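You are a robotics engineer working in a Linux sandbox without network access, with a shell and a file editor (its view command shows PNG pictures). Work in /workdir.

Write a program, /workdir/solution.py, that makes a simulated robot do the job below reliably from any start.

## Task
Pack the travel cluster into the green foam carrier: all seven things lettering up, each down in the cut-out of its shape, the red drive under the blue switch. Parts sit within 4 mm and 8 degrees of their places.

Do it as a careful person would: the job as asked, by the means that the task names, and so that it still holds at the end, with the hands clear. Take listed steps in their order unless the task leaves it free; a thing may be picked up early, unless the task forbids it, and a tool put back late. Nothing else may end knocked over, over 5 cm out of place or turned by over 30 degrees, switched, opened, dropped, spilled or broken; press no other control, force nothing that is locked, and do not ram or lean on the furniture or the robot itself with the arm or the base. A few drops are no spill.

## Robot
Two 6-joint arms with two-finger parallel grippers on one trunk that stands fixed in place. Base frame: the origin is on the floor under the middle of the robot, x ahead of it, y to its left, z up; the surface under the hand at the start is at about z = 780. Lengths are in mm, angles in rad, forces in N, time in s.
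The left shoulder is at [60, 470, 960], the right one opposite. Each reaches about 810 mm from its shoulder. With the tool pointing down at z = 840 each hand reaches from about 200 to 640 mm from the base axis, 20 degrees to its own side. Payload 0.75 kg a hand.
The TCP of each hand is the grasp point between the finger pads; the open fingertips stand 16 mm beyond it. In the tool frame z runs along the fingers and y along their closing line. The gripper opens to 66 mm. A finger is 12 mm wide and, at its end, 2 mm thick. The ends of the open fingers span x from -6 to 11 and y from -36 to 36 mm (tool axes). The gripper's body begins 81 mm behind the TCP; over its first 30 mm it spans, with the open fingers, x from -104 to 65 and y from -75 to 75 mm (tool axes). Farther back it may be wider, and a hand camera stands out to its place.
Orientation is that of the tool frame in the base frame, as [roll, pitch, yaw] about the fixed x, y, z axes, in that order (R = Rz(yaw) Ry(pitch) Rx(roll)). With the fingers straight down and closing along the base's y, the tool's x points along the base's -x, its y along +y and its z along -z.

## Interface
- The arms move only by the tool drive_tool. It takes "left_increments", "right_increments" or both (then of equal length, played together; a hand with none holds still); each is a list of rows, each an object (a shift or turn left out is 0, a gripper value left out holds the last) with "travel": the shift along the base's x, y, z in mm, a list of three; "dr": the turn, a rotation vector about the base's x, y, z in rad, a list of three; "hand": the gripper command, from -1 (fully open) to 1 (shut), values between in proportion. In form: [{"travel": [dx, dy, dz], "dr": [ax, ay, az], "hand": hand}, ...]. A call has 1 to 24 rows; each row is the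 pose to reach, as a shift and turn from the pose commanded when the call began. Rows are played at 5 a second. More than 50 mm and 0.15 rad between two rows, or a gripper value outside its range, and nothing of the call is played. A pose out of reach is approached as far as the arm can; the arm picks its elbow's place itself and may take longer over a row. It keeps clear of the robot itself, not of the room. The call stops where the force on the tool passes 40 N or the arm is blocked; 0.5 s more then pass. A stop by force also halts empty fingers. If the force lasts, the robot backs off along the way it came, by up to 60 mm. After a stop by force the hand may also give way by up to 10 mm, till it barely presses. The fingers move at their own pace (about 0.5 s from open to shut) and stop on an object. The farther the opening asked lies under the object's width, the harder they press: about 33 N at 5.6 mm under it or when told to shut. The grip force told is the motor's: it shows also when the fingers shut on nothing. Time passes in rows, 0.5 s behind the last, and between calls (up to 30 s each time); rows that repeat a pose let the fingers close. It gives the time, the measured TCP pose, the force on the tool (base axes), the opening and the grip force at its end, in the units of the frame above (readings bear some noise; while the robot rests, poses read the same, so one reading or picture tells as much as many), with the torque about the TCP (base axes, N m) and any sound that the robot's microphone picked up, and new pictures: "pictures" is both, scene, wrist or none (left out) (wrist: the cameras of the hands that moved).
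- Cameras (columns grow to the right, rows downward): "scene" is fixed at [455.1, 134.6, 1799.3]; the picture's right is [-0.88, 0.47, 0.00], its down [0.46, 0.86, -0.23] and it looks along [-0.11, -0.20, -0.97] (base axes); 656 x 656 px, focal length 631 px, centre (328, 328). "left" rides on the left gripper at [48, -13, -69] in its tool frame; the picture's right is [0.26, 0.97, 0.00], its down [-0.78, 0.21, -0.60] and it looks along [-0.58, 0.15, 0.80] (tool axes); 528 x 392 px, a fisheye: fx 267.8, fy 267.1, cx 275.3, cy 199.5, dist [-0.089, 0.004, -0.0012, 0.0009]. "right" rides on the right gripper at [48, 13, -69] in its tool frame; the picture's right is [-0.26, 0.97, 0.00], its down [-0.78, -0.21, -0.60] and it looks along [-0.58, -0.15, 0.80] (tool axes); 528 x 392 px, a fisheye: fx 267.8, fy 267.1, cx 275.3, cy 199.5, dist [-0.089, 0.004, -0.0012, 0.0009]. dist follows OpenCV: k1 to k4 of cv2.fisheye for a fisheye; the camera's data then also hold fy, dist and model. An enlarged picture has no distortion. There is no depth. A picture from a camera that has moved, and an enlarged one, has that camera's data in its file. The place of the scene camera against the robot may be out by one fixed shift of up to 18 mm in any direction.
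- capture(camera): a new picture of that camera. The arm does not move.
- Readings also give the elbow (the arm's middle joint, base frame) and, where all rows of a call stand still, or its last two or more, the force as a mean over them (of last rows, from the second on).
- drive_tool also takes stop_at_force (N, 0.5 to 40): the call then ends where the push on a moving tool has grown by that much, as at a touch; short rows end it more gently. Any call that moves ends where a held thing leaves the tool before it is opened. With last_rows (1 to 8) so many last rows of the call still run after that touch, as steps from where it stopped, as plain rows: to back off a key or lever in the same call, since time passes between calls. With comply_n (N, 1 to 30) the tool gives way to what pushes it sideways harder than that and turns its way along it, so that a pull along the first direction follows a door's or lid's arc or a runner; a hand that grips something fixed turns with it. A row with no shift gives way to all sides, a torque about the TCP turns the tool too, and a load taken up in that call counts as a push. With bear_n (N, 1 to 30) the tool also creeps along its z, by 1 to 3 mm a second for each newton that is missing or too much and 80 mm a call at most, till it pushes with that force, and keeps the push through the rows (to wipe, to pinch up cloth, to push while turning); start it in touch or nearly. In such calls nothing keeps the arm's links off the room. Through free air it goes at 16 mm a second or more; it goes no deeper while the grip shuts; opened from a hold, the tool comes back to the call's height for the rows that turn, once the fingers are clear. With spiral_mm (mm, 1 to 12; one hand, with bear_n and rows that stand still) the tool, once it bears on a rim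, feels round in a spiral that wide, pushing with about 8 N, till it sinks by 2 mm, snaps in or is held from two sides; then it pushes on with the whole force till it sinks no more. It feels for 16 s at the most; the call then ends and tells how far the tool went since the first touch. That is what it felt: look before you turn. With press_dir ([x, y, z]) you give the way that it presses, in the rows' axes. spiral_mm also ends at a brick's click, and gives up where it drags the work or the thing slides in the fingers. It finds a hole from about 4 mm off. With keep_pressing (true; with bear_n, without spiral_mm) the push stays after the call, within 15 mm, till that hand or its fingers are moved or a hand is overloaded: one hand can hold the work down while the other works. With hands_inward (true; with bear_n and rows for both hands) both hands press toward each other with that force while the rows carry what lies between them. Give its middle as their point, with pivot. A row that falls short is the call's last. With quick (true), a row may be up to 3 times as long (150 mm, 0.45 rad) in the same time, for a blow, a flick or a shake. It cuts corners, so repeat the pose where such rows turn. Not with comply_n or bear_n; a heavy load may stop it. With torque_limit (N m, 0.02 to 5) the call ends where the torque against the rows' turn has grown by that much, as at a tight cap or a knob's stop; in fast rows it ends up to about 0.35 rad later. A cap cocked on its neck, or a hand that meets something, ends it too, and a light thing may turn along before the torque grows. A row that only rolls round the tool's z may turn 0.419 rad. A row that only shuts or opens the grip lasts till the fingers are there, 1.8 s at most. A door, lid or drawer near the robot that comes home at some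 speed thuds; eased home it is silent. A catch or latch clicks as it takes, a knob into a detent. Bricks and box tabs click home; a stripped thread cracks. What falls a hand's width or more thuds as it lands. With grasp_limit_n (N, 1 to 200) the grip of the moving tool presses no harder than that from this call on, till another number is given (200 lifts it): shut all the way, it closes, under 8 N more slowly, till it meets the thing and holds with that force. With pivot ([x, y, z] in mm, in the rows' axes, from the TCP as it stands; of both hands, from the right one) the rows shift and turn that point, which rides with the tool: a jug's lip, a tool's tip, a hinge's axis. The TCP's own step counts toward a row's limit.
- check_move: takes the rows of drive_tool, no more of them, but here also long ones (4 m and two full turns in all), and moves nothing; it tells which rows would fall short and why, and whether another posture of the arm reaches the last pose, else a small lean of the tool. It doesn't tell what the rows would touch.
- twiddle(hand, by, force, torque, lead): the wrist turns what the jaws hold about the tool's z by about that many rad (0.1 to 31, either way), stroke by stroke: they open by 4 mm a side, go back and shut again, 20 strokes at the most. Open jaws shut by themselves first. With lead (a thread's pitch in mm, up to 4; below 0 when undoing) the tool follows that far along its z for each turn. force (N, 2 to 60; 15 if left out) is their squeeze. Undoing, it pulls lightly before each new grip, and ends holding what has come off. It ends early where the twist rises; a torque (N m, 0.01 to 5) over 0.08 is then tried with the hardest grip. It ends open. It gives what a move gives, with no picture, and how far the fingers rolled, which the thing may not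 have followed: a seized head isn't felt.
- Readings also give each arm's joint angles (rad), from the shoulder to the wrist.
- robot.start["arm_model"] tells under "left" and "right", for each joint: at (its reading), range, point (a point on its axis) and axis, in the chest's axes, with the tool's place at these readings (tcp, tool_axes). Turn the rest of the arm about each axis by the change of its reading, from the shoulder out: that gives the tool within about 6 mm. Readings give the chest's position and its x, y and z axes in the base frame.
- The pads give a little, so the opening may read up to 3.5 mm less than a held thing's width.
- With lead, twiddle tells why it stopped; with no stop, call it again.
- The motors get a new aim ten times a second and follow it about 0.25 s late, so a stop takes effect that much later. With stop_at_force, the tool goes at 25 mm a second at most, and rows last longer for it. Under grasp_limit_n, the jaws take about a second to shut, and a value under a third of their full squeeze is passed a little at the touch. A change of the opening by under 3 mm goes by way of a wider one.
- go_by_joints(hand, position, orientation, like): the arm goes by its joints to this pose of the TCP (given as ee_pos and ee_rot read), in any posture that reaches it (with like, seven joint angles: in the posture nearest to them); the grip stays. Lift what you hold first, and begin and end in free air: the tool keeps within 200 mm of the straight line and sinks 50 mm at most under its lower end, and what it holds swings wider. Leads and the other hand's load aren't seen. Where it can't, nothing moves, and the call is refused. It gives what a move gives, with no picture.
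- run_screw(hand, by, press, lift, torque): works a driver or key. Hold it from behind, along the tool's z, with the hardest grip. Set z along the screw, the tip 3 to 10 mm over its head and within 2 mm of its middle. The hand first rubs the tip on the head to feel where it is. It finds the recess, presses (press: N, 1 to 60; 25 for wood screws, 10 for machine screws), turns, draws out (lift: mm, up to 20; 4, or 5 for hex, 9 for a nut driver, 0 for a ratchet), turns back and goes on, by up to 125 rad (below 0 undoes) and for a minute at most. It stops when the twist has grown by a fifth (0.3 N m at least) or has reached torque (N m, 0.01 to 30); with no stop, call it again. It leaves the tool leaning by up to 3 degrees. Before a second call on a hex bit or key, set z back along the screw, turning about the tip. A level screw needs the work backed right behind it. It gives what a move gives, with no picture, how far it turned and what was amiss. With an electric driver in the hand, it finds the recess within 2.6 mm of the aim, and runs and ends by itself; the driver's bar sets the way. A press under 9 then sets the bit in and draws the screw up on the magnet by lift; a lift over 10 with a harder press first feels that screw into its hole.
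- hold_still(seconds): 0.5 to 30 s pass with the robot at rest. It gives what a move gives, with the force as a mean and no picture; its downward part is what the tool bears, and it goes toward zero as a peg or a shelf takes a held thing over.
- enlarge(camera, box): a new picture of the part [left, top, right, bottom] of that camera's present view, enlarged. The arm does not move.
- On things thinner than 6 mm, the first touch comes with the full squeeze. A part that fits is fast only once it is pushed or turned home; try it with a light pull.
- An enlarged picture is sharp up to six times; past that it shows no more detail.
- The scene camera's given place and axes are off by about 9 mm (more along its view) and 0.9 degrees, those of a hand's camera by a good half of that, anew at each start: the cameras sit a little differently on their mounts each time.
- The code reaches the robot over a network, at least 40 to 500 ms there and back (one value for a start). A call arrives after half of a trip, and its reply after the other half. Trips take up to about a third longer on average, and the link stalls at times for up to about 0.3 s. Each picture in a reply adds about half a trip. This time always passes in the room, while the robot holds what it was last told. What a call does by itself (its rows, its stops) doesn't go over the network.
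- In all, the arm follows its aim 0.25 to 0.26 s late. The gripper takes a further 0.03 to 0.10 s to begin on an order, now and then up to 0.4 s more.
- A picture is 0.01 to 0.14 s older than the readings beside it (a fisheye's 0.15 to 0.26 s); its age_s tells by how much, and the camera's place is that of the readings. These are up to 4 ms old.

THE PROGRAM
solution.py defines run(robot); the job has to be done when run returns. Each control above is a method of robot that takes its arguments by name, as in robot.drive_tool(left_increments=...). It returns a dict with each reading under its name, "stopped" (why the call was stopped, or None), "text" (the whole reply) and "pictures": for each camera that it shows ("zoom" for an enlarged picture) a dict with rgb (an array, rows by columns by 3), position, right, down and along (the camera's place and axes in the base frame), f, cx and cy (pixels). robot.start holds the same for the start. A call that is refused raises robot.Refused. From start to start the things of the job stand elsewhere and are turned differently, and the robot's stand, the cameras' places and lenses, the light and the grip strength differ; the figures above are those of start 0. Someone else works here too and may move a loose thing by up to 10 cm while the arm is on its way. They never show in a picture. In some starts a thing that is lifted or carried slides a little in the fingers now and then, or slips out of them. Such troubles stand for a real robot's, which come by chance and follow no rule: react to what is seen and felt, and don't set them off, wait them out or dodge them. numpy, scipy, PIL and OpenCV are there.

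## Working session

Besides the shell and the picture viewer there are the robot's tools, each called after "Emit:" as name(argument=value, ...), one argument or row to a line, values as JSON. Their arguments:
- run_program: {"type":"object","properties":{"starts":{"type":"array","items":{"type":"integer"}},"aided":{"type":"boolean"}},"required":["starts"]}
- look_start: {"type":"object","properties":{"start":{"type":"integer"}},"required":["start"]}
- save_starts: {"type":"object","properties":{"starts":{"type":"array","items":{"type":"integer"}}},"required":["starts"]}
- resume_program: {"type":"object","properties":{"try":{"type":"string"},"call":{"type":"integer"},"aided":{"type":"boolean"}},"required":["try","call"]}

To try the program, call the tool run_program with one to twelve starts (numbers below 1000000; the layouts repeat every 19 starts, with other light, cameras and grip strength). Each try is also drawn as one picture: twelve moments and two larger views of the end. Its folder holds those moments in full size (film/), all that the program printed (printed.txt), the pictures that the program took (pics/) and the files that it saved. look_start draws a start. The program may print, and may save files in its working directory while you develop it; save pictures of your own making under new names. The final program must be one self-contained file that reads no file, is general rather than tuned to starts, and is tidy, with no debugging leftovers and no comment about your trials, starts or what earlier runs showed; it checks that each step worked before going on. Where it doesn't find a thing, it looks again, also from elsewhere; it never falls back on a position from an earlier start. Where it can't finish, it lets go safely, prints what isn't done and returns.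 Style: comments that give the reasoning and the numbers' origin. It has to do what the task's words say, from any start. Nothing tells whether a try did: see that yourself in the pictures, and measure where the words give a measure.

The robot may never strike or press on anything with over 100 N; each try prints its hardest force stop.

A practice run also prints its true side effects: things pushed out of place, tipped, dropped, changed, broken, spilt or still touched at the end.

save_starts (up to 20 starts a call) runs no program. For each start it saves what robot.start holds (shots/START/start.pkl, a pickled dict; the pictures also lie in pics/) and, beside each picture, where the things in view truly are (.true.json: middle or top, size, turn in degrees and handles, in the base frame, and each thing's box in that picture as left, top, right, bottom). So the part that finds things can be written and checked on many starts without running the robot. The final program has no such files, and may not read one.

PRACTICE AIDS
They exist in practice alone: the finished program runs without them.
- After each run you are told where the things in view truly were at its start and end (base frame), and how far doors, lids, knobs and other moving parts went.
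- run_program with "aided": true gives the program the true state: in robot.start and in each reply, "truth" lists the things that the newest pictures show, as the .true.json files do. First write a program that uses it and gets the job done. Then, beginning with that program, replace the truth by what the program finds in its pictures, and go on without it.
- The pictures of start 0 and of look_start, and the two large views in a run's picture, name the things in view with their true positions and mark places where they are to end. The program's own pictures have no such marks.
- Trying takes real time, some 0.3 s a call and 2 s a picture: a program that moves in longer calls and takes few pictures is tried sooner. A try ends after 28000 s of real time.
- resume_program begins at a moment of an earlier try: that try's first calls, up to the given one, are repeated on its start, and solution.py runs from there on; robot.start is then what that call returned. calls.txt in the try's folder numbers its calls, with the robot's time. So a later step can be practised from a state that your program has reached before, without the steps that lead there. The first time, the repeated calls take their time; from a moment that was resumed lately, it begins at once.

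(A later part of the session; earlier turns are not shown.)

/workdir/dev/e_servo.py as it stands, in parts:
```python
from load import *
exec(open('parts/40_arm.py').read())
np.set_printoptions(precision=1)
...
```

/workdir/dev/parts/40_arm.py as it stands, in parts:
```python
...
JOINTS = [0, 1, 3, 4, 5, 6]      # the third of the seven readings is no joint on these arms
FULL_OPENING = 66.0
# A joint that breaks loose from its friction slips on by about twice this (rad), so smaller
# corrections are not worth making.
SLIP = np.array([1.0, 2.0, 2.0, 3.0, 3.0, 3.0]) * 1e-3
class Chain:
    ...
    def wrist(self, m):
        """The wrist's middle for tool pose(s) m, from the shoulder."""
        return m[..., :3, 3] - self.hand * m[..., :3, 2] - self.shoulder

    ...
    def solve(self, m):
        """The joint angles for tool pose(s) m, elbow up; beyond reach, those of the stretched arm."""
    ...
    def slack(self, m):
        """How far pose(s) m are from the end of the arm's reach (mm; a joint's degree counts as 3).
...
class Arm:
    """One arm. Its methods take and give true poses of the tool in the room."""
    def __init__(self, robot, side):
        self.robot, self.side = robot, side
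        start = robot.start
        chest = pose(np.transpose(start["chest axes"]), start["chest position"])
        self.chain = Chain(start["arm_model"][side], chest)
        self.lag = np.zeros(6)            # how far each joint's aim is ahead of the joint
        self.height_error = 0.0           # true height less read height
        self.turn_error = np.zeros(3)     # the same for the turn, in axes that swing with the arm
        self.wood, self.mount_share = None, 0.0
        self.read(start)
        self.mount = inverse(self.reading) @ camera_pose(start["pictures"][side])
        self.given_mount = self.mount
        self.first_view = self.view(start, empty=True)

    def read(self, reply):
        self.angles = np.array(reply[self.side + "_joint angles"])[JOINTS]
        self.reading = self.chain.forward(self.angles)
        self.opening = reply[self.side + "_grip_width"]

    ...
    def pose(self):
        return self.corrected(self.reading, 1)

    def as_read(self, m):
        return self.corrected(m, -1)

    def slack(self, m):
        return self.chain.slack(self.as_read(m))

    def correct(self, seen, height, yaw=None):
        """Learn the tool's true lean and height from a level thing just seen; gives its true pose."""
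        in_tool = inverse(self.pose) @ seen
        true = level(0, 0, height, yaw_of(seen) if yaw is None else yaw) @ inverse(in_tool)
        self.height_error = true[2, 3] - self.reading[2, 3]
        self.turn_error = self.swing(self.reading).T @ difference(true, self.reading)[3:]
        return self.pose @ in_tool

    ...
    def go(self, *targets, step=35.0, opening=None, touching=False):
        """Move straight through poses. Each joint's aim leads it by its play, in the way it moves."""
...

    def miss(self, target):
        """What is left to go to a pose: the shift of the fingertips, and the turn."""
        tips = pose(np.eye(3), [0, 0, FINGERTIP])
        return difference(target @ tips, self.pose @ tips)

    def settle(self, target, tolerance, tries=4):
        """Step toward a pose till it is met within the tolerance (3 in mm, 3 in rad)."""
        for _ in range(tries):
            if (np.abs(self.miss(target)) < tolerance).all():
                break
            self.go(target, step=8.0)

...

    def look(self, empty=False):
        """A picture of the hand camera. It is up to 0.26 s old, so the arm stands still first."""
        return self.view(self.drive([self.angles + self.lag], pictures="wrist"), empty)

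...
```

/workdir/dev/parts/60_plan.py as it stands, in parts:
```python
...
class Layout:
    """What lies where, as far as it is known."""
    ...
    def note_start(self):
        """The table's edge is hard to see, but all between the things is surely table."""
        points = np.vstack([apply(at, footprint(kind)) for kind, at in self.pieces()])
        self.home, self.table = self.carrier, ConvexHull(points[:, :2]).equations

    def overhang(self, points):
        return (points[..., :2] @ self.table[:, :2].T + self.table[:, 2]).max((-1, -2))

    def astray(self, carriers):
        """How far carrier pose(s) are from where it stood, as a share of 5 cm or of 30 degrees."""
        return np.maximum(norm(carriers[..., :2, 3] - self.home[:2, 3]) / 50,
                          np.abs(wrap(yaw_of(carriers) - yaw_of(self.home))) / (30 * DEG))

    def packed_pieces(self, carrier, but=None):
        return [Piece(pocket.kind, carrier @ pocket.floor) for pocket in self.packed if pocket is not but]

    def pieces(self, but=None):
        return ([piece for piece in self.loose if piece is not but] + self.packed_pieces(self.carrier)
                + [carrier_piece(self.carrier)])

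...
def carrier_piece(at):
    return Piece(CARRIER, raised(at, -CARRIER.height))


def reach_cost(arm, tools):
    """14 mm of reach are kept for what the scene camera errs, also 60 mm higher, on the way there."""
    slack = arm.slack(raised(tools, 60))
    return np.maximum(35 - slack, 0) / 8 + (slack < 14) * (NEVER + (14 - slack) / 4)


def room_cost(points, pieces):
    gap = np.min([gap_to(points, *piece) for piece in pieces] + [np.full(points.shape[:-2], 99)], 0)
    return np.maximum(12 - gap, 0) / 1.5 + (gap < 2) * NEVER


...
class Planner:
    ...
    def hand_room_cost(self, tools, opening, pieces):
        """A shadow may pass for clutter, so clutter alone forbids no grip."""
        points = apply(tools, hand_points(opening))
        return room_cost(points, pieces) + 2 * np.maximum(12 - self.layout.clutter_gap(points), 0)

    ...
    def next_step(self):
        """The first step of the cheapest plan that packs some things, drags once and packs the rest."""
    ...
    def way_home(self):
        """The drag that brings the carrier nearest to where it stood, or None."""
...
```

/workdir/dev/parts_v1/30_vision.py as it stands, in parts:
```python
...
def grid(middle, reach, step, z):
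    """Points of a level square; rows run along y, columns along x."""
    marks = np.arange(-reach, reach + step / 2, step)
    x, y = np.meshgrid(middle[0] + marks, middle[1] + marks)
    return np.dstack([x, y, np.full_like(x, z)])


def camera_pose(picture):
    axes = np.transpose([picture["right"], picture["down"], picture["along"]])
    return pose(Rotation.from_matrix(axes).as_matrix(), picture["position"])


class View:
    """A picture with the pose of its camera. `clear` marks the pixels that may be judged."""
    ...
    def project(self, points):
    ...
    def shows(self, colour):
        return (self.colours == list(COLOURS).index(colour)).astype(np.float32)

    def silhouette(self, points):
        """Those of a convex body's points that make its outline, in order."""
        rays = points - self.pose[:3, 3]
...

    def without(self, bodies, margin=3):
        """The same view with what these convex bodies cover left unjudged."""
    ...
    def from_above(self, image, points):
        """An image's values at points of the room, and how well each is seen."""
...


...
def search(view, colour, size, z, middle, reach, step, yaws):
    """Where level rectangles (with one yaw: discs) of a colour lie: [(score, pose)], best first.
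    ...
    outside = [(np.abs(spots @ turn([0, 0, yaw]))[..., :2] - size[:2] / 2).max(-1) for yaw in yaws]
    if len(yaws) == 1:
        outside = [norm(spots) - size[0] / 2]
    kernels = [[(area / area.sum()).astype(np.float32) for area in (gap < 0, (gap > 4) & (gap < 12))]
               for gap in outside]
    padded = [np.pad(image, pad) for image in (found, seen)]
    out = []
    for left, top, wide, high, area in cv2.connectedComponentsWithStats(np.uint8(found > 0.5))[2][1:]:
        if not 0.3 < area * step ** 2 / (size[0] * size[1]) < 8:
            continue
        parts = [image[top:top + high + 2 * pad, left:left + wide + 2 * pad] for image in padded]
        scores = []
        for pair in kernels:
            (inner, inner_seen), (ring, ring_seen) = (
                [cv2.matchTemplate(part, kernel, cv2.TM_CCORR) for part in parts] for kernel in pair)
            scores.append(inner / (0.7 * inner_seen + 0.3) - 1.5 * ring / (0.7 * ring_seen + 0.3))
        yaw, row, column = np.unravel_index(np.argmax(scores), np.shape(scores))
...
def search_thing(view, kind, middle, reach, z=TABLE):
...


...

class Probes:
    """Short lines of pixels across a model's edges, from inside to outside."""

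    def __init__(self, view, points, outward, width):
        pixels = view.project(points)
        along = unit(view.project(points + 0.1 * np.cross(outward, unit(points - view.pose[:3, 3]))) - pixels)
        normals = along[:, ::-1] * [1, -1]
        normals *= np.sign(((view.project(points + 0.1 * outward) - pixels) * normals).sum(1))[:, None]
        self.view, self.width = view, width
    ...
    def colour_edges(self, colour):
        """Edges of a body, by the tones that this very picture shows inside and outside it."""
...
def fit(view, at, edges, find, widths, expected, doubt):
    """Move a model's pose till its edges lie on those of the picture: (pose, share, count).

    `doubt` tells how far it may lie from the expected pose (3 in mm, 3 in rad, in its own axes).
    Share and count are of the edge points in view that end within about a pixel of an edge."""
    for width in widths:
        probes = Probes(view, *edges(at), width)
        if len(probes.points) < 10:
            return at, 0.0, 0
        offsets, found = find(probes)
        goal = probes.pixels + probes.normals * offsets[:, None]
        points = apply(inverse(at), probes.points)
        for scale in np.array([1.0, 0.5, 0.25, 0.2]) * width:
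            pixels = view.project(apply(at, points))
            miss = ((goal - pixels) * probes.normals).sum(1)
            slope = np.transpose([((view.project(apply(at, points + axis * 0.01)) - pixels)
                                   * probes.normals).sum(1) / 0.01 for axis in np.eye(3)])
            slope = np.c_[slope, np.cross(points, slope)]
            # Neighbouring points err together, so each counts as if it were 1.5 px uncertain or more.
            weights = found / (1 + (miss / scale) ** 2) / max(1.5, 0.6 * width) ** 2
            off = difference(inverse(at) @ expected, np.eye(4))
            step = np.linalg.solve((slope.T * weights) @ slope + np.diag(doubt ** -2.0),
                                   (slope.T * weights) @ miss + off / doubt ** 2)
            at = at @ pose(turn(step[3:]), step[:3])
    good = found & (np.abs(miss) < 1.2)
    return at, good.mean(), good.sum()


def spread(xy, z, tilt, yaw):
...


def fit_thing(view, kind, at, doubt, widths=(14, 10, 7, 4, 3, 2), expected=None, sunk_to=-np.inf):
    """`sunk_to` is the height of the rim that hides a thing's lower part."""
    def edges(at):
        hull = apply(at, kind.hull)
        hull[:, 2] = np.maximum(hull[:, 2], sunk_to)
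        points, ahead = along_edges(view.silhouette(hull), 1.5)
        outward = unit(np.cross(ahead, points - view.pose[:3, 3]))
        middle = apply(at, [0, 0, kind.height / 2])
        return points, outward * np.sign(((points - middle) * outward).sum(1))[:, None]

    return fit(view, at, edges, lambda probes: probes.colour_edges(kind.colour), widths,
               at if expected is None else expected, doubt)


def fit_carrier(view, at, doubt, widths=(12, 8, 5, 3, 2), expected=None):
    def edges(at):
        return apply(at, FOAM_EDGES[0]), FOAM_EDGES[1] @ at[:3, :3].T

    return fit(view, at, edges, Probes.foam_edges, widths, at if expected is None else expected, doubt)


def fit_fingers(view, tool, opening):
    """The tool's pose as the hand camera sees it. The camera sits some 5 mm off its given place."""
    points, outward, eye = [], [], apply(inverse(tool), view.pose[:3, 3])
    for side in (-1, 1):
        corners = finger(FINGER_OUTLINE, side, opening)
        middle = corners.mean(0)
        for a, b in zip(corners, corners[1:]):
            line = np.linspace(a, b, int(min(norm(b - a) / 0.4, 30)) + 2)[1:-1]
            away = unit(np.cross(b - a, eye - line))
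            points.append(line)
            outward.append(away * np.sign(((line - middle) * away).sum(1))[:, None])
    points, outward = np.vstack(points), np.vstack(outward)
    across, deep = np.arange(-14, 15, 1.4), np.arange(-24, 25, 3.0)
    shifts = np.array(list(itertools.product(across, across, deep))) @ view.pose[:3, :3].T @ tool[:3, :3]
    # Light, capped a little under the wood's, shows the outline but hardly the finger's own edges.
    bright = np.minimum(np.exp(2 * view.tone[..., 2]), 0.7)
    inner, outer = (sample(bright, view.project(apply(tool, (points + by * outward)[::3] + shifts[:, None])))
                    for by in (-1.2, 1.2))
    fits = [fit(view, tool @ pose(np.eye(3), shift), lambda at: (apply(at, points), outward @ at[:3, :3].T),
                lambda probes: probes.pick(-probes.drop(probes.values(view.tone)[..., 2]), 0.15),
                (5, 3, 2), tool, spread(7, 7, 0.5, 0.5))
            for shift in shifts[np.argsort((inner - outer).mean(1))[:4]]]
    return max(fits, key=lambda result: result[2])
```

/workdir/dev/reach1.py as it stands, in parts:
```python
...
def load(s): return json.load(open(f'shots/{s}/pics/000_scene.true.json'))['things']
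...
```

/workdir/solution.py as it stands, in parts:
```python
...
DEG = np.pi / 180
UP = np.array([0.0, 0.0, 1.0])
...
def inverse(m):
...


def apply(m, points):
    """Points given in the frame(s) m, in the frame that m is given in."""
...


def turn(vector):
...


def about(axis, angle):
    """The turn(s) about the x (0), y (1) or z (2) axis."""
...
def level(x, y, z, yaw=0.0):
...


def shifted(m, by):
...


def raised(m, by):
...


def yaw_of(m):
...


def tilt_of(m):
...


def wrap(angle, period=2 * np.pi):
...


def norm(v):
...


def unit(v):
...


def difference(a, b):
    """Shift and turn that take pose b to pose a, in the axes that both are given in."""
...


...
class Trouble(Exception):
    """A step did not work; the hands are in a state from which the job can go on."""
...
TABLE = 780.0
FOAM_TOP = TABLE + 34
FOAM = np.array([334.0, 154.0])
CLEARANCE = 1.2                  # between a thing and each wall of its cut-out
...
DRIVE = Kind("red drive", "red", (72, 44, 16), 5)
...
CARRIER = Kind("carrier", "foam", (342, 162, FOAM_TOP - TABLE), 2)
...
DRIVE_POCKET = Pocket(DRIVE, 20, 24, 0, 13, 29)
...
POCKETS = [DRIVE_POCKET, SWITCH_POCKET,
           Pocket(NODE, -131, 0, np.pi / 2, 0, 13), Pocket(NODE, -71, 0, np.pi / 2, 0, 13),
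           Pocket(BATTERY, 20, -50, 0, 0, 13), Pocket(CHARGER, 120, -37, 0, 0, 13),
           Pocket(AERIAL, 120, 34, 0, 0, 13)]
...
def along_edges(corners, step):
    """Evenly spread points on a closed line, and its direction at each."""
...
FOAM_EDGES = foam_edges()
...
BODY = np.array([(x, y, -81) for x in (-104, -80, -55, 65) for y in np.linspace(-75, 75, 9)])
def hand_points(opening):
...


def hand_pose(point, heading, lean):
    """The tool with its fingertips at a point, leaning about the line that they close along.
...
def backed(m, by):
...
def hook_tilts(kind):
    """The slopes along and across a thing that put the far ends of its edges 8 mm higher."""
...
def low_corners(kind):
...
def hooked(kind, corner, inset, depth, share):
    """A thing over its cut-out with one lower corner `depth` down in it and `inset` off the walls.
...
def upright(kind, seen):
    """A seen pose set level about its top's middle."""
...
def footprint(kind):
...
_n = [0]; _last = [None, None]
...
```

```bash
cd /workdir/dev; python3 - <<'E'
s=open('parts/30_vision.py').read()
s=s.replace('''class Probes:''','''class Fit(namedtuple("Fit", "pose share count")):
    """Share and count are of the edge points in view that end within about a pixel of an edge."""

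    @property
    def quality(self):
        return self.share * min(self.count / 60, 1)


class Probes:''')
s=s.replace('''edges lie on those of the picture: (pose, share, count).''','''edges lie on those of the picture.''')
s=s.replace('''in its own axes).
    Share and count are of the edge points in view that end within about a pixel of an edge."""''','''in its own axes)."""''')
s=s.replace('return at, 0.0, 0','return Fit(at, 0.0, 0)').replace('return at, good.mean(), good.sum()','return Fit(at, good.mean(), good.sum())')
s=s.replace('''def fit_thing(view, kind, at, doubt, widths=(14, 10, 7, 4, 3, 2), expected=None, sunk_to=-np.inf):''','''def widths_for(view, at, reach):
    """Shrinking search widths in px, for a pose that may be `reach` mm off."""
    first = np.clip(reach * view.focal[0] / norm(at[:3, 3] - view.pose[:3, 3]), 4, 36)
    return list(np.geomspace(first, 2, int(np.log(first / 2) / 0.35) + 2))


def fit_thing(view, kind, at, doubt, sunk_to=-np.inf):''')
s=s.replace('''probes.colour_edges(kind.colour), widths,
               at if expected is None else expected, doubt)''','''probes.colour_edges(kind.colour),
               widths_for(view, at, 1.5 * doubt[0]), at, doubt)''')
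s=s.replace('def fit_carrier(view, at, doubt, widths=(12, 8, 5, 3, 2), expected=None):','def fit_carrier(view, at, doubt):')
s=s.replace('Probes.foam_edges, widths, at if expected is None else expected, doubt)','Probes.foam_edges, widths_for(view, at, 1.5 * doubt[0]), at, doubt)')
s=s.replace('key=lambda result: result[2])','key=lambda result: result.count)')
s=s.replace('if not 0.3 < area * step','if not 0.2 < area * step')
s+='''

def best_fit(fits):
    """The first very good one of fits made as they are needed, or else the best."""
    best = Fit(None, 0.0, 0)
    for result in fits:
        best = max(best, result, key=lambda one: one.quality)
        if best.quality > 0.86:
            break
    return best


def nudged(at, shift, tilt):
    """A pose, and then others round it to start a fit from."""
    steps = [(0, 0, 0), (shift, 0, 0), (-shift, 0, 0), (0, 0, shift), (0, 0, -shift), (0, shift, 0), (0, -shift, 0)]
    tilts = [(0, tilt, 0), (0, -tilt, 0), (tilt, 0, 0), (-tilt, 0, 0)] if tilt else []
    return [at @ level(*step) for step in steps] + [at @ pose(turn(np.radians(way)), 0) for way in tilts]


def like(kind, at, near):
    """Of the turns in which a thing looks the same, the one nearest to another pose's."""
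    off = yaw_of(at) - yaw_of(near)
    return at @ level(0, 0, 0, (0 if kind.round else wrap(off, kind.period)) - off)


def find_carrier(view, near, reach, doubt):
    """The carrier within `reach` of a pose; with no pose, anywhere and either way round."""
    def starts():
        if near is not None:
            yield near
        middle = np.array([480, 0]) if near is None else near[:2, 3]
        yaws = np.arange(-90, 90, 4) * DEG + (0 if near is None else yaw_of(near))
        for _, at in search(view, "foam", FOAM, FOAM_TOP, middle, reach, 5, yaws)[:2]:
            for along, flip in itertools.product((0, -20, 20), (0, np.pi) if near is None else (0,)):
                yield at @ level(along, 0, 0, flip)
        if near is not None:
            for x, y in itertools.product((-22, 0, 22), repeat=2):
                yield near @ level(x, y, 0)

    return best_fit(fit_carrier(view, at, doubt) for at in starts())
'''
open('parts/30_vision.py','w').write(s)

s=open('parts/40_arm.py').read()
s=s.replace("        self.first_view = self.view(start, empty=True)\n","        self.load, self.held = None, None     # the kind of thing in the fingers, and its pose there\n        self.view(start, empty=True)\n")
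s=s.replace('''    def miss(self, target):''','''    def travel(self, target, opening=None):
        """Go to a pose over everything. A load stays low, so that it doesn't fall far if it slips."""
        points = hand_points(self.opening)
        if self.load:
            points = np.vstack([points, apply(self.held, self.load.hull)])
        over = [raised(m, max(0, TRAVEL_HEIGHT - apply(m, points)[:, 2].min())) for m in (self.pose, target)]
        self.go(*[m for m in over if self.slack(m) > 0], target, opening=opening)

    def park(self):
        """Beside the shoulder, where the scene camera sees past the arm."""
        aside = hand_pose(self.chain.shoulder * [1, 1.1, 1] + [160, 0, 140], 0, 0)
        if norm(self.miss(aside)[:3]) > 40:
            self.travel(aside, FULL_OPENING)

    def miss(self, target):''')
s=s.replace('''FULL_OPENING = 66.0
''','''FULL_OPENING = 66.0
TRAVEL_HEIGHT = FOAM_TOP + 45    # packed things stand 15 mm proud, and long moves sag up to 17 mm
''')
s=s.replace('''    def look(self, empty=False):''','''    def let_go(self, by):
        """Open just a little, as neighbours and foam are near, and draw back along the fingers."""
        self.load = None
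        self.grip(min(self.opening + by, FULL_OPENING))
        back = backed(self.pose, 45)
        self.go(back if self.slack(back) > 0 else shifted(back, -20 * unit(self.chain.wrist(back))), step=12)

    def look(self, empty=False):''')
open('parts/40_arm.py','w').write(s)
E
cat > parts/70_job.py <<'E'


# ---------------------------------------------------------------- the job

GOOD = 0.62                              # right fits score 0.75 to 1, wrong ones seldom over 0.55
CLOSE = spread(1.5, 6.0, 1.2, 0.7)       # as near to a pose as the joints' slip lets a hand settle
INSET, HOOK_DEPTH, OVERRUN = 4.5, 5.0, -2.5


def bodies(pieces):
    return [apply(at, kind.hull) for kind, at in pieces]


class Job:
    def __init__(self, robot):
        self.robot, self.layout = robot, Layout()
        self.arms = [Arm(robot, side) for side in ("left", "right")]
        self.planner = Planner(self.arms, self.layout)
        self.scene_shift = np.zeros(3)     # the scene camera's true place less its given one
        self.sighted = []                  # loose pieces as a hand camera last saw them

    # ------------------------------------------------------------ looking

    def scene(self):
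        for arm in self.arms:
            arm.park()
        picture = self.robot.capture(camera="scene")["pictures"]["scene"]
        return View(picture, shifted(camera_pose(picture), self.scene_shift))

    def overlook(self, arm, point, height):
        """A hand camera's view of a point from a height, or from as near to it as the arm gets."""
        out = unit((point - arm.chain.shoulder) * [1, 1, 0])
        poses = [hand_pose(point + UP * height - back * out, np.arctan2(out[1], out[0]), lean * DEG)
                 for back in range(0, 400, 20) for lean in (15, 0)]
        arm.travel(max(poses, key=lambda m: min(arm.slack(m), 30)), FULL_OPENING)
        return arm.look(empty=True)

    def calibrate(self):
        """Find the carrier. Its level top then tells how the scene camera and each hand err."""
        seen = best_fit(find_carrier(self.scene(), None, 350, spread(7, 15, 0.7, 4)) for _ in range(3))
        if seen.quality < GOOD:
            views = (self.overlook(arm, np.array([x, 0, FOAM_TOP]), 200) for x in (400, 550) for arm in self.arms)
            seen = best_fit(find_carrier(view, None, 350, spread(15, 10, 3, 6)) for view in views)
        if seen.quality < GOOD:
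            raise Trouble("the carrier is not to be seen")
        rough, places = level(*seen.pose[:2, 3], FOAM_TOP, yaw_of(seen.pose)), []
        for arm in self.arms:
            for along, height in ((0, 150), (-80, 110), (80, 110)):
                near = find_carrier(self.overlook(arm, apply(rough, [along, 0, 0]), height), rough, 120, spread(15, 10, 3, 6))
                if near.quality > GOOD and near.count > 120:
                    places.append(arm.correct(near.pose, FOAM_TOP, yaw_of(rough))[:3, 3])
                    break
            arm.park()
        place = np.mean(places, 0) if places else rough[:3, 3]
        self.scene_shift = place - seen.pose[:3, 3]
        self.layout.carrier = level(*place, yaw_of(rough))

    def pieces_in(self, view, kind, middle, reach):
        """The loose things of a kind in a view, the surest first."""
        layout, found = self.layout, []
        view = view.without(bodies(layout.packed_pieces(layout.carrier)))
        for score, at in search_thing(view, kind, middle, reach)[:6]:
            doubt = spread(8, 2, 1, 8) if view.bend is None else spread(10, 8, 3, 12)
            if layout.on_carrier(at):     # it lies higher than the search took it to
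                ray = view.pose[:3, 3] - at[:3, 3]
                at, doubt = shifted(at, ray * (CARRIER.height - 6) / ray[2]), spread(10, 8, 10, 12)
            seen = best_fit(fit_thing(view, kind, start, doubt) for start in nudged(at, 8, 0)[:3])
            near_arm = min(norm((at[:3, 3] - arm.chain.shoulder)[:2]) for arm in self.arms) < 790
            on_table = at[0, 3] > 220 if layout.table is None else layout.overhang(at[None, :3, 3]) < 110
            if seen.quality > 0.5 and score + seen.share > 1.15 and near_arm and on_table:
                found.append((score + seen.share, Piece(kind, upright(kind, seen.pose))))
        return [piece for _, piece in sorted(found, key=lambda pair: -pair[0])]

    def missing(self):
        wanted = Counter(pocket.kind for pocket in POCKETS if pocket not in self.layout.packed)
        return wanted - Counter(piece.kind for piece in self.layout.loose)

    def add(self, pieces):
        for piece in pieces:
            if self.missing()[piece.kind] and not any(
                    other.kind is piece.kind and norm((other.pose - piece.pose)[:2, 3]) < 45 for other in self.layout.loose):
                self.layout.loose.append(piece)

    def survey(self):
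        """Where everything lies now; anything may have been moved since the last look."""
        layout, view = self.layout, self.scene()
        seen = find_carrier(view.without(bodies(layout.packed_pieces(layout.carrier))), layout.carrier, 250, spread(7, 4, 0.7, 4))
        if seen.quality > GOOD:
            layout.carrier = level(*seen.pose[:2, 3], FOAM_TOP, yaw_of(seen.pose))
            for pocket in [pocket for pocket in layout.packed if pocket is not DRIVE_POCKET]:
                top = apply(seen.pose @ pocket.floor, footprint(pocket.kind) * 0.7 + UP * pocket.kind.height)
                found, visible = view.from_above(view.shows(pocket.kind.colour), top[None])
                if found.sum() < 0.2 * visible.sum():
                    layout.packed.remove(pocket)
        layout.loose = []
        for kind in self.missing():
            for piece in self.pieces_in(view, kind, np.array([450, 0]), 620):
                # A hand camera's sight is the better one, where both tell of the same place.
                self.add([other for other in self.sighted if other.kind is kind
                          and norm((other.pose - piece.pose)[:2, 3]) < 35] or [piece])
        self.add(self.sighted)
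        for (x, y), arm in itertools.product([(320, 420), (520, 400), (320, 130), (520, 130)], self.arms):
            if self.missing():
                point = np.array([x, y * np.sign(arm.chain.shoulder[1]), TABLE])
                close = self.overlook(arm, point, 210)
                found = [piece for kind in self.missing() for piece in self.pieces_in(close, kind, point, 260)]
                self.sighted += found
                self.add(found)
                arm.park()
        if layout.table is None:
            layout.note_start()
        points = grid((500, 0), 600, 4, TABLE + 8)
        other, _ = view.without(bodies(layout.pieces()), 7).from_above(1 - view.shows("wood"), points)
        other = cv2.morphologyEx(np.uint8(other > 0.6), cv2.MORPH_OPEN, np.ones((3, 3)))    # less the grain
        points = points[::2, ::2][other[::2, ::2] > 0]
        # Toward the robot and to the sides the table ends soon; what shows there is the floor.
        beyond = layout.overhang(points[:, None])
        layout.clutter = points[(beyond < -10) | ((layout.overhang(points[:, None] - [130, 0, 0]) < 0) & (points[:, 0] > 450))]

    def forget(self, piece):
        self.sighted = [other for other in self.sighted
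                        if other.kind is not piece.kind or norm((other.pose - piece.pose)[:2, 3]) > 45]

    def see_piece(self, arm, kind, at, close):
        view, layout = arm.look(empty=True), self.layout
        on_carrier = layout.on_carrier(at)
        if on_carrier:
            seen = best_fit(fit_thing(view, kind, start, spread(7, 8, 10, 10), self.rim_height(kind))
                            for start in nudged(at, 9, 12))
        else:
            doubt = spread(5, 5, 3, 5) if close else spread(11, 9, 3, 12)
            seen = best_fit(fit_thing(view, kind, start, doubt) for start in nudged(at, 8, 0)[:3])
        if seen.quality > 0.8:
            found = [upright(kind, seen.pose)]
        else:
            found = [piece.pose for piece in self.pieces_in(view, kind, at[:3, 3], 140)]
            found += [upright(kind, seen.pose)] if seen.quality > GOOD else []
        if not found:
            raise Trouble(f"the {kind.name} is no longer where it was")
        found = like(kind, min(found, key=lambda m: norm((m - at)[:2, 3])), at)
        if norm((found - at)[:2, 3]) > 22 or abs(wrap(yaw_of(found) - yaw_of(at))) > 15 * DEG:
            self.sighted.append(Piece(kind, found))
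            raise Trouble(f"the {kind.name} lies elsewhere than was planned for")
        return found

    @staticmethod
    def rim_height(kind):
        return FOAM_TOP + (DRIVE_POCKET.rim[2, 3] if kind is DRIVE else 0)

    def see_carrier(self, arm, view, close, others=()):
        """Renew the carrier's pose, and what is known of the arm's errors, if the view tells them."""
        layout = self.layout
        view = view.without(bodies(layout.packed_pieces(layout.carrier) + list(others)))
        if close:
            seen = best_fit(fit_carrier(view, layout.carrier, spread(by, 3, 1, 1.5)) for by in (3, 7))
        else:
            seen = find_carrier(view, layout.carrier, 130, spread(10, 8, 3, 5))
        good = seen.quality > GOOD and tilt_of(seen.pose) < 8 * DEG
        if good:
            layout.carrier = arm.correct(seen.pose, FOAM_TOP)
        elif not close:
            raise Trouble("the carrier is no longer where it was")
        return layout.carrier

    def see_load(self, arm, view, sunk_to=-np.inf):
        """Renew the held thing's pose in the fingers, where it may have slid. Tells if it was seen."""
        if arm.opening < arm.load.width - 5:     # the pads give up to 3.5 mm
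            raise Trouble(f"the {arm.load.name} has slipped out")
        seen = best_fit(fit_thing(view, arm.load, start, spread(3.5, 4, 5, 4), sunk_to)
                        for start in nudged(arm.pose @ arm.held, 8, 12))
        if seen.quality > GOOD:
            arm.held = inverse(arm.pose) @ seen.pose
        return seen.quality > GOOD

    def watch(self, arm, close=True, sunk_to=-np.inf):
        """Look at the held thing and the carrier in one picture; gives the thing in the carrier's frame."""
        view = arm.look()
        self.see_load(arm, view, sunk_to)
        self.see_carrier(arm, view, close, [Piece(arm.load, arm.pose @ arm.held)])
        return inverse(self.layout.carrier) @ arm.pose @ arm.held

    def check_seat(self, arm, pocket):
        """Count a thing as packed only if it is seen down in its cut-out."""
        layout, kind, view = self.layout, pocket.kind, arm.look()
        if pocket in layout.packed:
            layout.packed.remove(pocket)
        seat = layout.carrier @ pocket.floor
        seen = best_fit(fit_thing(view, kind, start, spread(4, 7, 7, 4), self.rim_height(kind))
                        for start in nudged(raised(seat, 2), 8, 12))
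        if seen.quality < 0.45:
            raise Trouble(f"the {kind.name} is not to be seen in its cut-out")
        in_tool = inverse(arm.pose) @ seen.pose
        seat = self.see_carrier(arm, view, True, [Piece(kind, seen.pose)]) @ pocket.floor
        off = inverse(seat) @ arm.pose @ in_tool
        # With one edge on the rim, the middle stands half the cut-out's depth too high.
        if apply(off, footprint(kind))[:, 2].max() > 8 or norm(off[:2, 3]) > 5:
            self.sighted.append(Piece(kind, upright(kind, seat @ off)))
            raise Trouble(f"the {kind.name} is not down in its cut-out")
        layout.packed.append(pocket)

    # ------------------------------------------------------------ moving things

    def take_hold(self, grip, at, see, lowest=TABLE + 1):
        """Shut the fingers on something; see(at, close) gives its pose from a new picture."""
        arm = grip.arm

        def tool():
            return raised(at @ grip.tool, max(0, lowest - apply(at @ grip.tool, hand_points(grip.opening))[:, 2].min()))

        arm.travel(backed(tool(), 75), grip.opening)
        at = see(at, False)
        arm.go(backed(tool(), 26), step=15)
        at = see(at, True)
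        arm.settle(backed(tool(), 26), spread(2.5, 7, 2, 2), 2)
        arm.go(tool(), step=8)
        if arm.miss(tool())[2] < -2.5:
            arm.go(tool(), step=4, touching=True)
        if arm.miss(tool())[2] < -4.5 or norm(arm.miss(tool())[:2]) > 8:
            raise Trouble("a finger has met something on its way down")
        in_tool = inverse(arm.pose) @ at
        arm.grip(0)
        if arm.opening < grip.width - 5:
            raise Trouble("the fingers have shut on nothing")
        return in_tool

    def take(self, piece, grip):
        arm, kind, lowest = grip.arm, piece.kind, TABLE + 1
        self.forget(piece)
        if self.layout.on_carrier(piece.pose):
            lowest = self.rim_height(kind) + 1
            grip = grip._replace(opening=min(grip.opening, kind.width + 10))
        return self.take_hold(grip, piece.pose, lambda at, close: self.see_piece(arm, kind, at, close), lowest)

    def lift(self, piece, grip):
        arm = grip.arm
        arm.held, arm.load = self.take(piece, grip), piece.kind
        arm.go(raised(arm.pose, 22), step=10)
        if not self.see_load(arm, arm.look()) or abs(arm.opening - piece.kind.width) > 5:
            raise Trouble(f"the {piece.kind.name} doesn't sit well in the fingers")

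    def set_down(self, arm, spots):
        """Set the held thing down on the first of these spots that the hand gets to with ease."""
        kind, layout = arm.load, self.layout
        poses = (spots[:, None] @ kind.like_turns).reshape(-1, 4, 4)
        tools = poses @ inverse(arm.held)
        costs = reach_cost(arm, tools) + np.repeat(np.arange(len(spots)), len(kind.like_turns)) / 100
        costs += np.abs(arm.chain.solve(tools)[:, 5] - arm.angles[5]) / 3
        some = np.argsort(costs)[:200]
        costs = costs[some] + self.planner.hand_room_cost(tools[some], kind.width + 12, layout.pieces())
        spot = poses[some[costs.argmin()]]
        arm.travel(raised(spot @ inverse(arm.held), 25))
        self.see_load(arm, arm.look())
        arm.settle(raised(spot @ inverse(arm.held), 25), spread(4, 8, 2, 4), 2)
        arm.go(raised(spot @ inverse(arm.held), -4), step=8, touching=True)
        self.sighted.append(Piece(kind, spot))
        arm.let_go(12)

    def way_in(self, arm, pocket, tried):
        """The turn in the cut-out and the corner to lead with that suit the arm and the neighbours."""
        kind, layout, ways = pocket.kind, self.layout, []
        for rim, corner in itertools.product(pocket.rim @ kind.like_turns, low_corners(kind)):
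            tools = layout.carrier @ rim @ np.array([hooked(kind, corner, *stage) for stage in (
                (INSET, -55, 1), (OVERRUN, HOOK_DEPTH, 1), (0, 10, 0))]) @ inverse(arm.held)
            points = apply(tools, hand_points(kind.width))
            cost = (room_cost(points, [piece for piece in layout.packed_pieces(layout.carrier) if piece.kind is not DRIVE]).max()
                    + room_cost(points[:, -len(BODY):] - UP * 8, [carrier_piece(layout.carrier)]).max()
                    + max(35 - arm.slack(tools).min(), 0) / 3 + NEVER * (arm.slack(tools).min() < 3)
                    + abs(arm.chain.solve(tools[0])[5] - arm.angles[5]) / 2
                    + tilt_of(tools[1] @ np.diag([1, -1, -1, 1])) / (15 * DEG) + 3 * tried.count(tuple(corner)))
            ways.append((cost, rim, corner))
        cost, rim, corner = min(ways, key=lambda way: way[0])
        if cost >= NEVER:
            raise Trouble(f"the {arm.side} arm does not get to the cut-out of the {kind.name}")
        tried.append(tuple(corner))
        return rim, corner

    def insert(self, arm, pocket, rim, corner):
        """Hook a corner in, slide it to the walls and lower the rest. Tells if all edges are in."""
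        kind, height = pocket.kind, self.rim_height(pocket.kind)
        half = kind.size[:2] / 2

        def tool(inset, depth, share=1.0):
            return self.layout.carrier @ rim @ hooked(kind, corner, inset, depth, share) @ inverse(arm.held)

        arm.travel(tool(INSET, height - FOAM_TOP - 42))
        self.watch(arm, close=False)
        arm.go(tool(INSET, -9), step=12)
        self.watch(arm)
        arm.settle(tool(INSET, -9), CLOSE, 3)
        arm.go(tool(INSET, HOOK_DEPTH), step=5, touching=True)
        for _ in range(4):
            low = apply(inverse(rim) @ self.watch(arm, sunk_to=height), np.r_[corner * half, 0])
            gap = (half + CLEARANCE - corner * low[:2])[corner != 0]
            if -low[2] > 2.5 and gap.max() < 2 + HOOK_DEPTH * hook_tilts(kind)[1] / 2:
                break
            if -low[2] < 2.5:     # it is still over the rim, or on it
                arm.go(tool(INSET, 0), tool(INSET, HOOK_DEPTH), step=4, touching=True)
            arm.go(tool(OVERRUN, HOOK_DEPTH), step=3, touching=True)
        # The drive goes in less far, as the fingers have to follow it into the narrow notch.
        depth = 7 if kind is DRIVE else 11
        arm.go(tool(-2, depth, 0.67), tool(-1.5, depth, 0.33), tool(-1, depth, 0), step=4, touching=True)
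        for _ in range(2):
            under = apply(inverse(rim) @ self.watch(arm, sunk_to=height), footprint(kind))[:, 2]
            if under.max() < -1 and under.mean() < -3:
                return True
            arm.go(tool(-1, depth, 0), step=3, touching=True)
        return False

    def pack(self, arm, pocket):
        tried = []
        while not self.insert(arm, pocket, *self.way_in(arm, pocket, tried)):
            arm.go(raised(arm.pose, 20), step=8)
            if len(tried) == 3:
                raise Trouble(f"the {pocket.kind.name} does not go into its cut-out")
        arm.let_go(6 if pocket is DRIVE_POCKET else 10)
        self.check_seat(arm, pocket)

    def drag(self, piece, grip, goal):
        """Slide a loose piece, or the carrier, along the table."""
        arm, layout = grip.arm, self.layout
        planned = piece.pose if piece else layout.carrier

        def see(_, close):
            if norm((self.see_carrier(arm, arm.look(empty=True), close) - planned)[:2, 3]) > 25:
                raise Trouble("the carrier lies elsewhere than was planned for")
            return layout.carrier

        held = self.take(piece, grip) if piece else self.take_hold(grip, planned, see)
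        # The way was planned among things as the scene camera saw them, so it is kept as a shift.
        begin, step = arm.pose @ held, difference(goal, planned)
        way = [pose(about(2, step[5] * share) @ begin[:3, :3], begin[:3, 3] + step[:3] * share * [1, 1, 0])
               for share in np.linspace(0, 1, 7)[1:]]
        arm.go(*[at @ inverse(held) for at in way if arm.slack(at @ inverse(held)) > 0], step=9, touching=True)
        if not piece:
            layout.carrier = level(*(arm.pose @ held)[:2, 3], FOAM_TOP, yaw_of(arm.pose @ held))
        arm.let_go(FULL_OPENING if piece else 10)
        if not piece and grip.name[0] in layout.packed:
            self.check_seat(arm, grip.name[0])

    def recover(self, arm):
        """After a trouble: set down what is still held, and get the hand clear."""
        for _ in range(3):
            try:
                if arm.load and arm.opening > arm.load.width - 5:
                    spots = self.planner.spots(arm.load, self.layout.pieces())
                    self.set_down(arm, spots[np.argsort(norm(spots[:, :2, 3] - arm.pose[:2, 3]))])
                elif arm.load or arm.pose[2, 3] < TRAVEL_HEIGHT:
                    arm.let_go(8)
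                return arm.park()
            except (Trouble, self.robot.Refused) as trouble:
                print("while clearing the hand:", trouble)

    def attempt(self, step):
        arm = step.grip.arm
        try:
            if isinstance(step, Drag):
                self.drag(*step)
            else:
                self.lift(step.piece, step.grip)
                self.layout.loose = [piece for piece in self.layout.loose if piece is not step.piece]
                if step.pocket:
                    self.pack(arm, step.pocket)
                else:
                    self.planner.set_downs[step.piece.kind] += 1
                    self.set_down(arm, step.spot[None])
            arm.park()
        except (Trouble, self.robot.Refused) as trouble:
            print(trouble)
            self.planner.setbacks[step.grip.name] += 1
            self.recover(arm)

    def work(self):
        """One step after each survey, so that every plan starts from what is really there."""
        layout, idle, returns = self.layout, 0, 0
        self.calibrate()
        for _ in range(45):     # a plain job takes 8 to 14 steps
            self.survey()
            step = self.planner.next_step() if layout.loose else None
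            if step is None and (len(layout.packed) == len(POCKETS) or idle == 2):
                if layout.astray(layout.carrier) < 0.8 or returns == 4:
                    return
                step, returns = self.planner.way_home(), returns + 1
                if step is None:
                    return
            if step is None:
                idle, self.sighted = idle + 1, []
            else:
                self.attempt(step)


def run(robot):
    job = Job(robot)
    try:
        job.work()
    except (Trouble, robot.Refused) as trouble:
        print(trouble)
        for arm in job.arms:
            job.recover(arm)
    left = [pocket.kind.name for pocket in POCKETS if pocket not in job.layout.packed]
    print("Not packed: " + ", ".join(left) if left else "All seven things are packed.")
E
cat > harness.py <<'E'


# ---- dev harness
import os, pickle, time, sys, builtins
np.set_printoptions(precision=1, suppress=True, linewidth=220)
U6 = np.array([1, 1, 1, 57.3, 57.3, 57.3])
os.makedirs('dbg', exist_ok=True)
_log = open('log.txt', 'w'); _n = [0]; _last = [None, None]; _R = {}; _moves = []
def log(*a): builtins.print(*a, file=_log, flush=True)
def print(*a): builtins.print(*a); log('!!', *a)
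def _canvas(view):
    if _last[0] is not view.rgb:
        _n[0] += 1; _last[:] = [view.rgb, view.rgb.copy(), []]
    return _last[1]
_fits = {}
_ft, _fc, _go, _bf, _drive = fit_thing, fit_carrier, Arm.go, best_fit, Arm.drive
def fit_thing(view, kind, at, doubt, sunk_to=-np.inf):
    r = _ft(view, kind, at, doubt, sunk_to); _fits[id(r)] = (r, view, kind, at, doubt, sunk_to); return r
def fit_carrier(view, at, doubt):
    r = _fc(view, at, doubt); _fits[id(r)] = (r, view, None, at, doubt, None); return r
def best_fit(fits):
    seen = []
    r = _bf(seen.append(f) or f for f in fits)
    if id(r) not in _fits: log('      no fit', len(seen)); return r
    _, view, kind, at, doubt, sunk = _fits[id(r)]; at0 = _fits.get(id(seen[0]), (0, 0, 0, at))[3]
    im = _canvas(view)
    if kind: h = apply(r[0], kind.hull); h[:, 2] = np.maximum(h[:, 2], sunk); pts = along_edges(view.silhouette(h), 1.5)[0]
    else: pts = apply(r[0], FOAM_EDGES[0])
    for x, y in np.round(view.project(pts)).astype(int):
        if 0 <= x < im.shape[1] and 0 <= y < im.shape[0]: im[y, x] = ((0, 255, 255) if kind else (255, 0, 255)) if view.clear[y, x] else (90, 90, 90)
    cv2.imwrite(f'dbg/{_n[0]:03d}.png', im[..., ::-1])
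    _last[2].append((kind and kind.name, at0, doubt, sunk, np.packbits(view.clear > 0), tuple(r)))
    pickle.dump(({k: v for k, v in view.__dict__.items() if k in ('pose', 'rgb', 'bend', 'focal', 'centre', 'wood')}, _last[2]), open(f'dbg/{_n[0]:03d}.pkl', 'wb'))
    log(f'      #{_n[0]} {"S" if view.bend is None else "W"} {kind.name if kind else "carrier"} at', r[0][:3, 3], f'yaw {yaw_of(r[0])/DEG:.1f} tilt {tilt_of(r[0])/DEG:.1f} moved', difference(inverse(at0) @ r[0], np.eye(4)) * U6, f'q {r[1]:.2f} {r[2]} n{len(seen)}')
    if len(_fits) > 200: _fits.clear()
    return r
def _go2(self, *t, **k):
    a0, l0 = self.angles, self.lag
    _go(self, *t, **k)
    _moves.append((self.side, a0, l0, self.chain.solve(self.as_read(t[-1])), self.angles, bool(k.get('touching')), bool(self.load), k.get('step', 35)))
    log(f'    go {self.side}', t[-1][:3, 3], 'miss', self.miss(t[-1]) * U6, f'open {self.opening}', 'T' if k.get('touching') else '')
Arm.go = _go2
def _wrap(cls, name, before=None, after=None):
    f = getattr(cls, name)
    def g(self, *a, **k):
        if before: before(self, *a, **k)
        r = f(self, *a, **k)
        if after: after(self, r, *a, **k)
        return r
    setattr(cls, name, g)
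def _step(job, st):
    g = st.grip; lean = Rotation.from_matrix((g.tool @ np.diag([-1, 1, -1, 1]))[:3, :3]).as_euler('ZXY', degrees=True)
    if isinstance(st, Drag): d = f"drag {st.piece.kind.name if st.piece else 'carrier'} {difference(st.goal, st.piece.pose if st.piece else job.layout.carrier)[[0, 1, 5]] * U6[[0, 1, 5]]}"
    else: d = f"{'pack' if st.pocket else 'relay'} {st.piece.kind.name} from {st.piece.pose[:3, 3]}" + ('' if st.pocket else f' to {st.spot[:2, 3]}')
    log(f'== {d} {g.arm.side} lean {-lean[2]:.0f} t={time.time() - _R["t"]:.0f}')
_wrap(Job, 'attempt', _step, lambda *a: pickle.dump(_moves, open('moves.pkl', 'wb')))
def _ins(job, arm, pocket, rim, corner): _R['rim'] = rim; _R['corner'] = corner; log('  -- insert corner', corner)
_wrap(Job, 'insert', _ins, lambda job, r, *a: log('  -- inserted', r))
def _watch(job, r, arm, *a, **k):
    rel = inverse(_R['rim']) @ r; half = arm.load.size[:2] / 2; low = apply(rel, np.r_[_R['corner'] * half, 0])
    log('   rel', difference(rel, np.eye(4)) * U6, 'gap', half + CLEARANCE - _R['corner'] * low[:2], f'depth {-low[2]:.1f}', 'held', apply(arm.held, UP * arm.load.height), 'err', arm.turn_error / DEG, round(arm.height_error, 1))
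_wrap(Job, 'watch', None, _watch)
def _surv(job, r):
    L = job.layout; log('  survey', 'carrier', L.carrier[:2, 3], round(yaw_of(L.carrier) / DEG, 1), [(p.kind.name.split()[1], *p.pose[:3, 3].round().tolist(), round(yaw_of(p.pose) / DEG)) for p in L.loose], 'clutter', len(L.clutter), 'packed', len(L.packed))
    if not _R.get('c'): _R['c'] = 1; pickle.dump((L.clutter, L.table, job.scene_shift), open('clutter.pkl', 'wb'))
_wrap(Job, 'survey', None, _surv)
_wrap(Job, 'calibrate', lambda job: _R.update(t=time.time()), lambda job, r: log('  shift', job.scene_shift, [(a.turn_error / DEG, round(a.height_error, 1), round(a.mount_share, 2)) for a in job.arms]))
E
cat > mk.sh <<'E'
#!/bin/bash
cd /workdir/dev; cat parts/[1-9]*.py "$@" > ../solution.py; python3 -m py_compile ../solution.py && wc -l ../solution.py
E
chmod +x mk.sh; ./mk.sh harness.py
```

```text
1644 ../solution.py
```

Emit:
run_program(
  starts=[6],
)

```text
start 6: the program ran to its end; ended at 498 s after 244 calls; force stops 0; side effects: none; picture: runs/016_start6/film.png
truly, at the start (base frame, mm): green foam carrier middle [440.0, 234.0, 797.0], turned -179.0 degrees; red pocket drive middle [308.0, 65.0, 788.0], turned -118.0 degrees; blue pocket switch middle [443.0, 395.0, 791.0], turned -131.0 degrees; white slim node middle [294.0, 404.0, 791.0], turned 122.0 degrees; white slim node middle [350.0, -45.0, 791.0], turned 108.0 degrees; orange battery middle [466.0, 69.0, 792.0], turned 25.0 degrees; black charger middle [447.0, -223.0, 794.0], turned 35.0 degrees; yellow puck aerial middle [313.0, -362.0, 791.0], turned 43.0 degrees; foam wedge middle [556.0, -263.0, 789.0], turned -90.0 degrees; router lead usb plug middle [715.0, -90.0, 784.0], turned 37.0 degrees
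truly, at the end (base frame, mm): green foam carrier middle [442.0, 231.0, 797.0], turned -178.0 degrees; blue pocket switch middle [422.0, 208.0, 813.0], turned -178.0 degrees; white slim node middle [514.0, 233.0, 814.0], turned 93.0 degrees; white slim node middle [572.0, 235.0, 814.0], turned 92.0 degrees; orange battery middle [422.0, 280.0, 813.0], turned 2.0 degrees; black charger middle [321.0, 264.0, 811.0], turned 2.0 degrees; yellow puck aerial middle [324.0, 193.0, 813.0], turned 62.0 degrees
truly, parts that move: charge level button slides from 0 (shut) to 1 (open) mm: -0 at the start, -0 to -0 on the way, -0 at the end
All seven things are packed.
```

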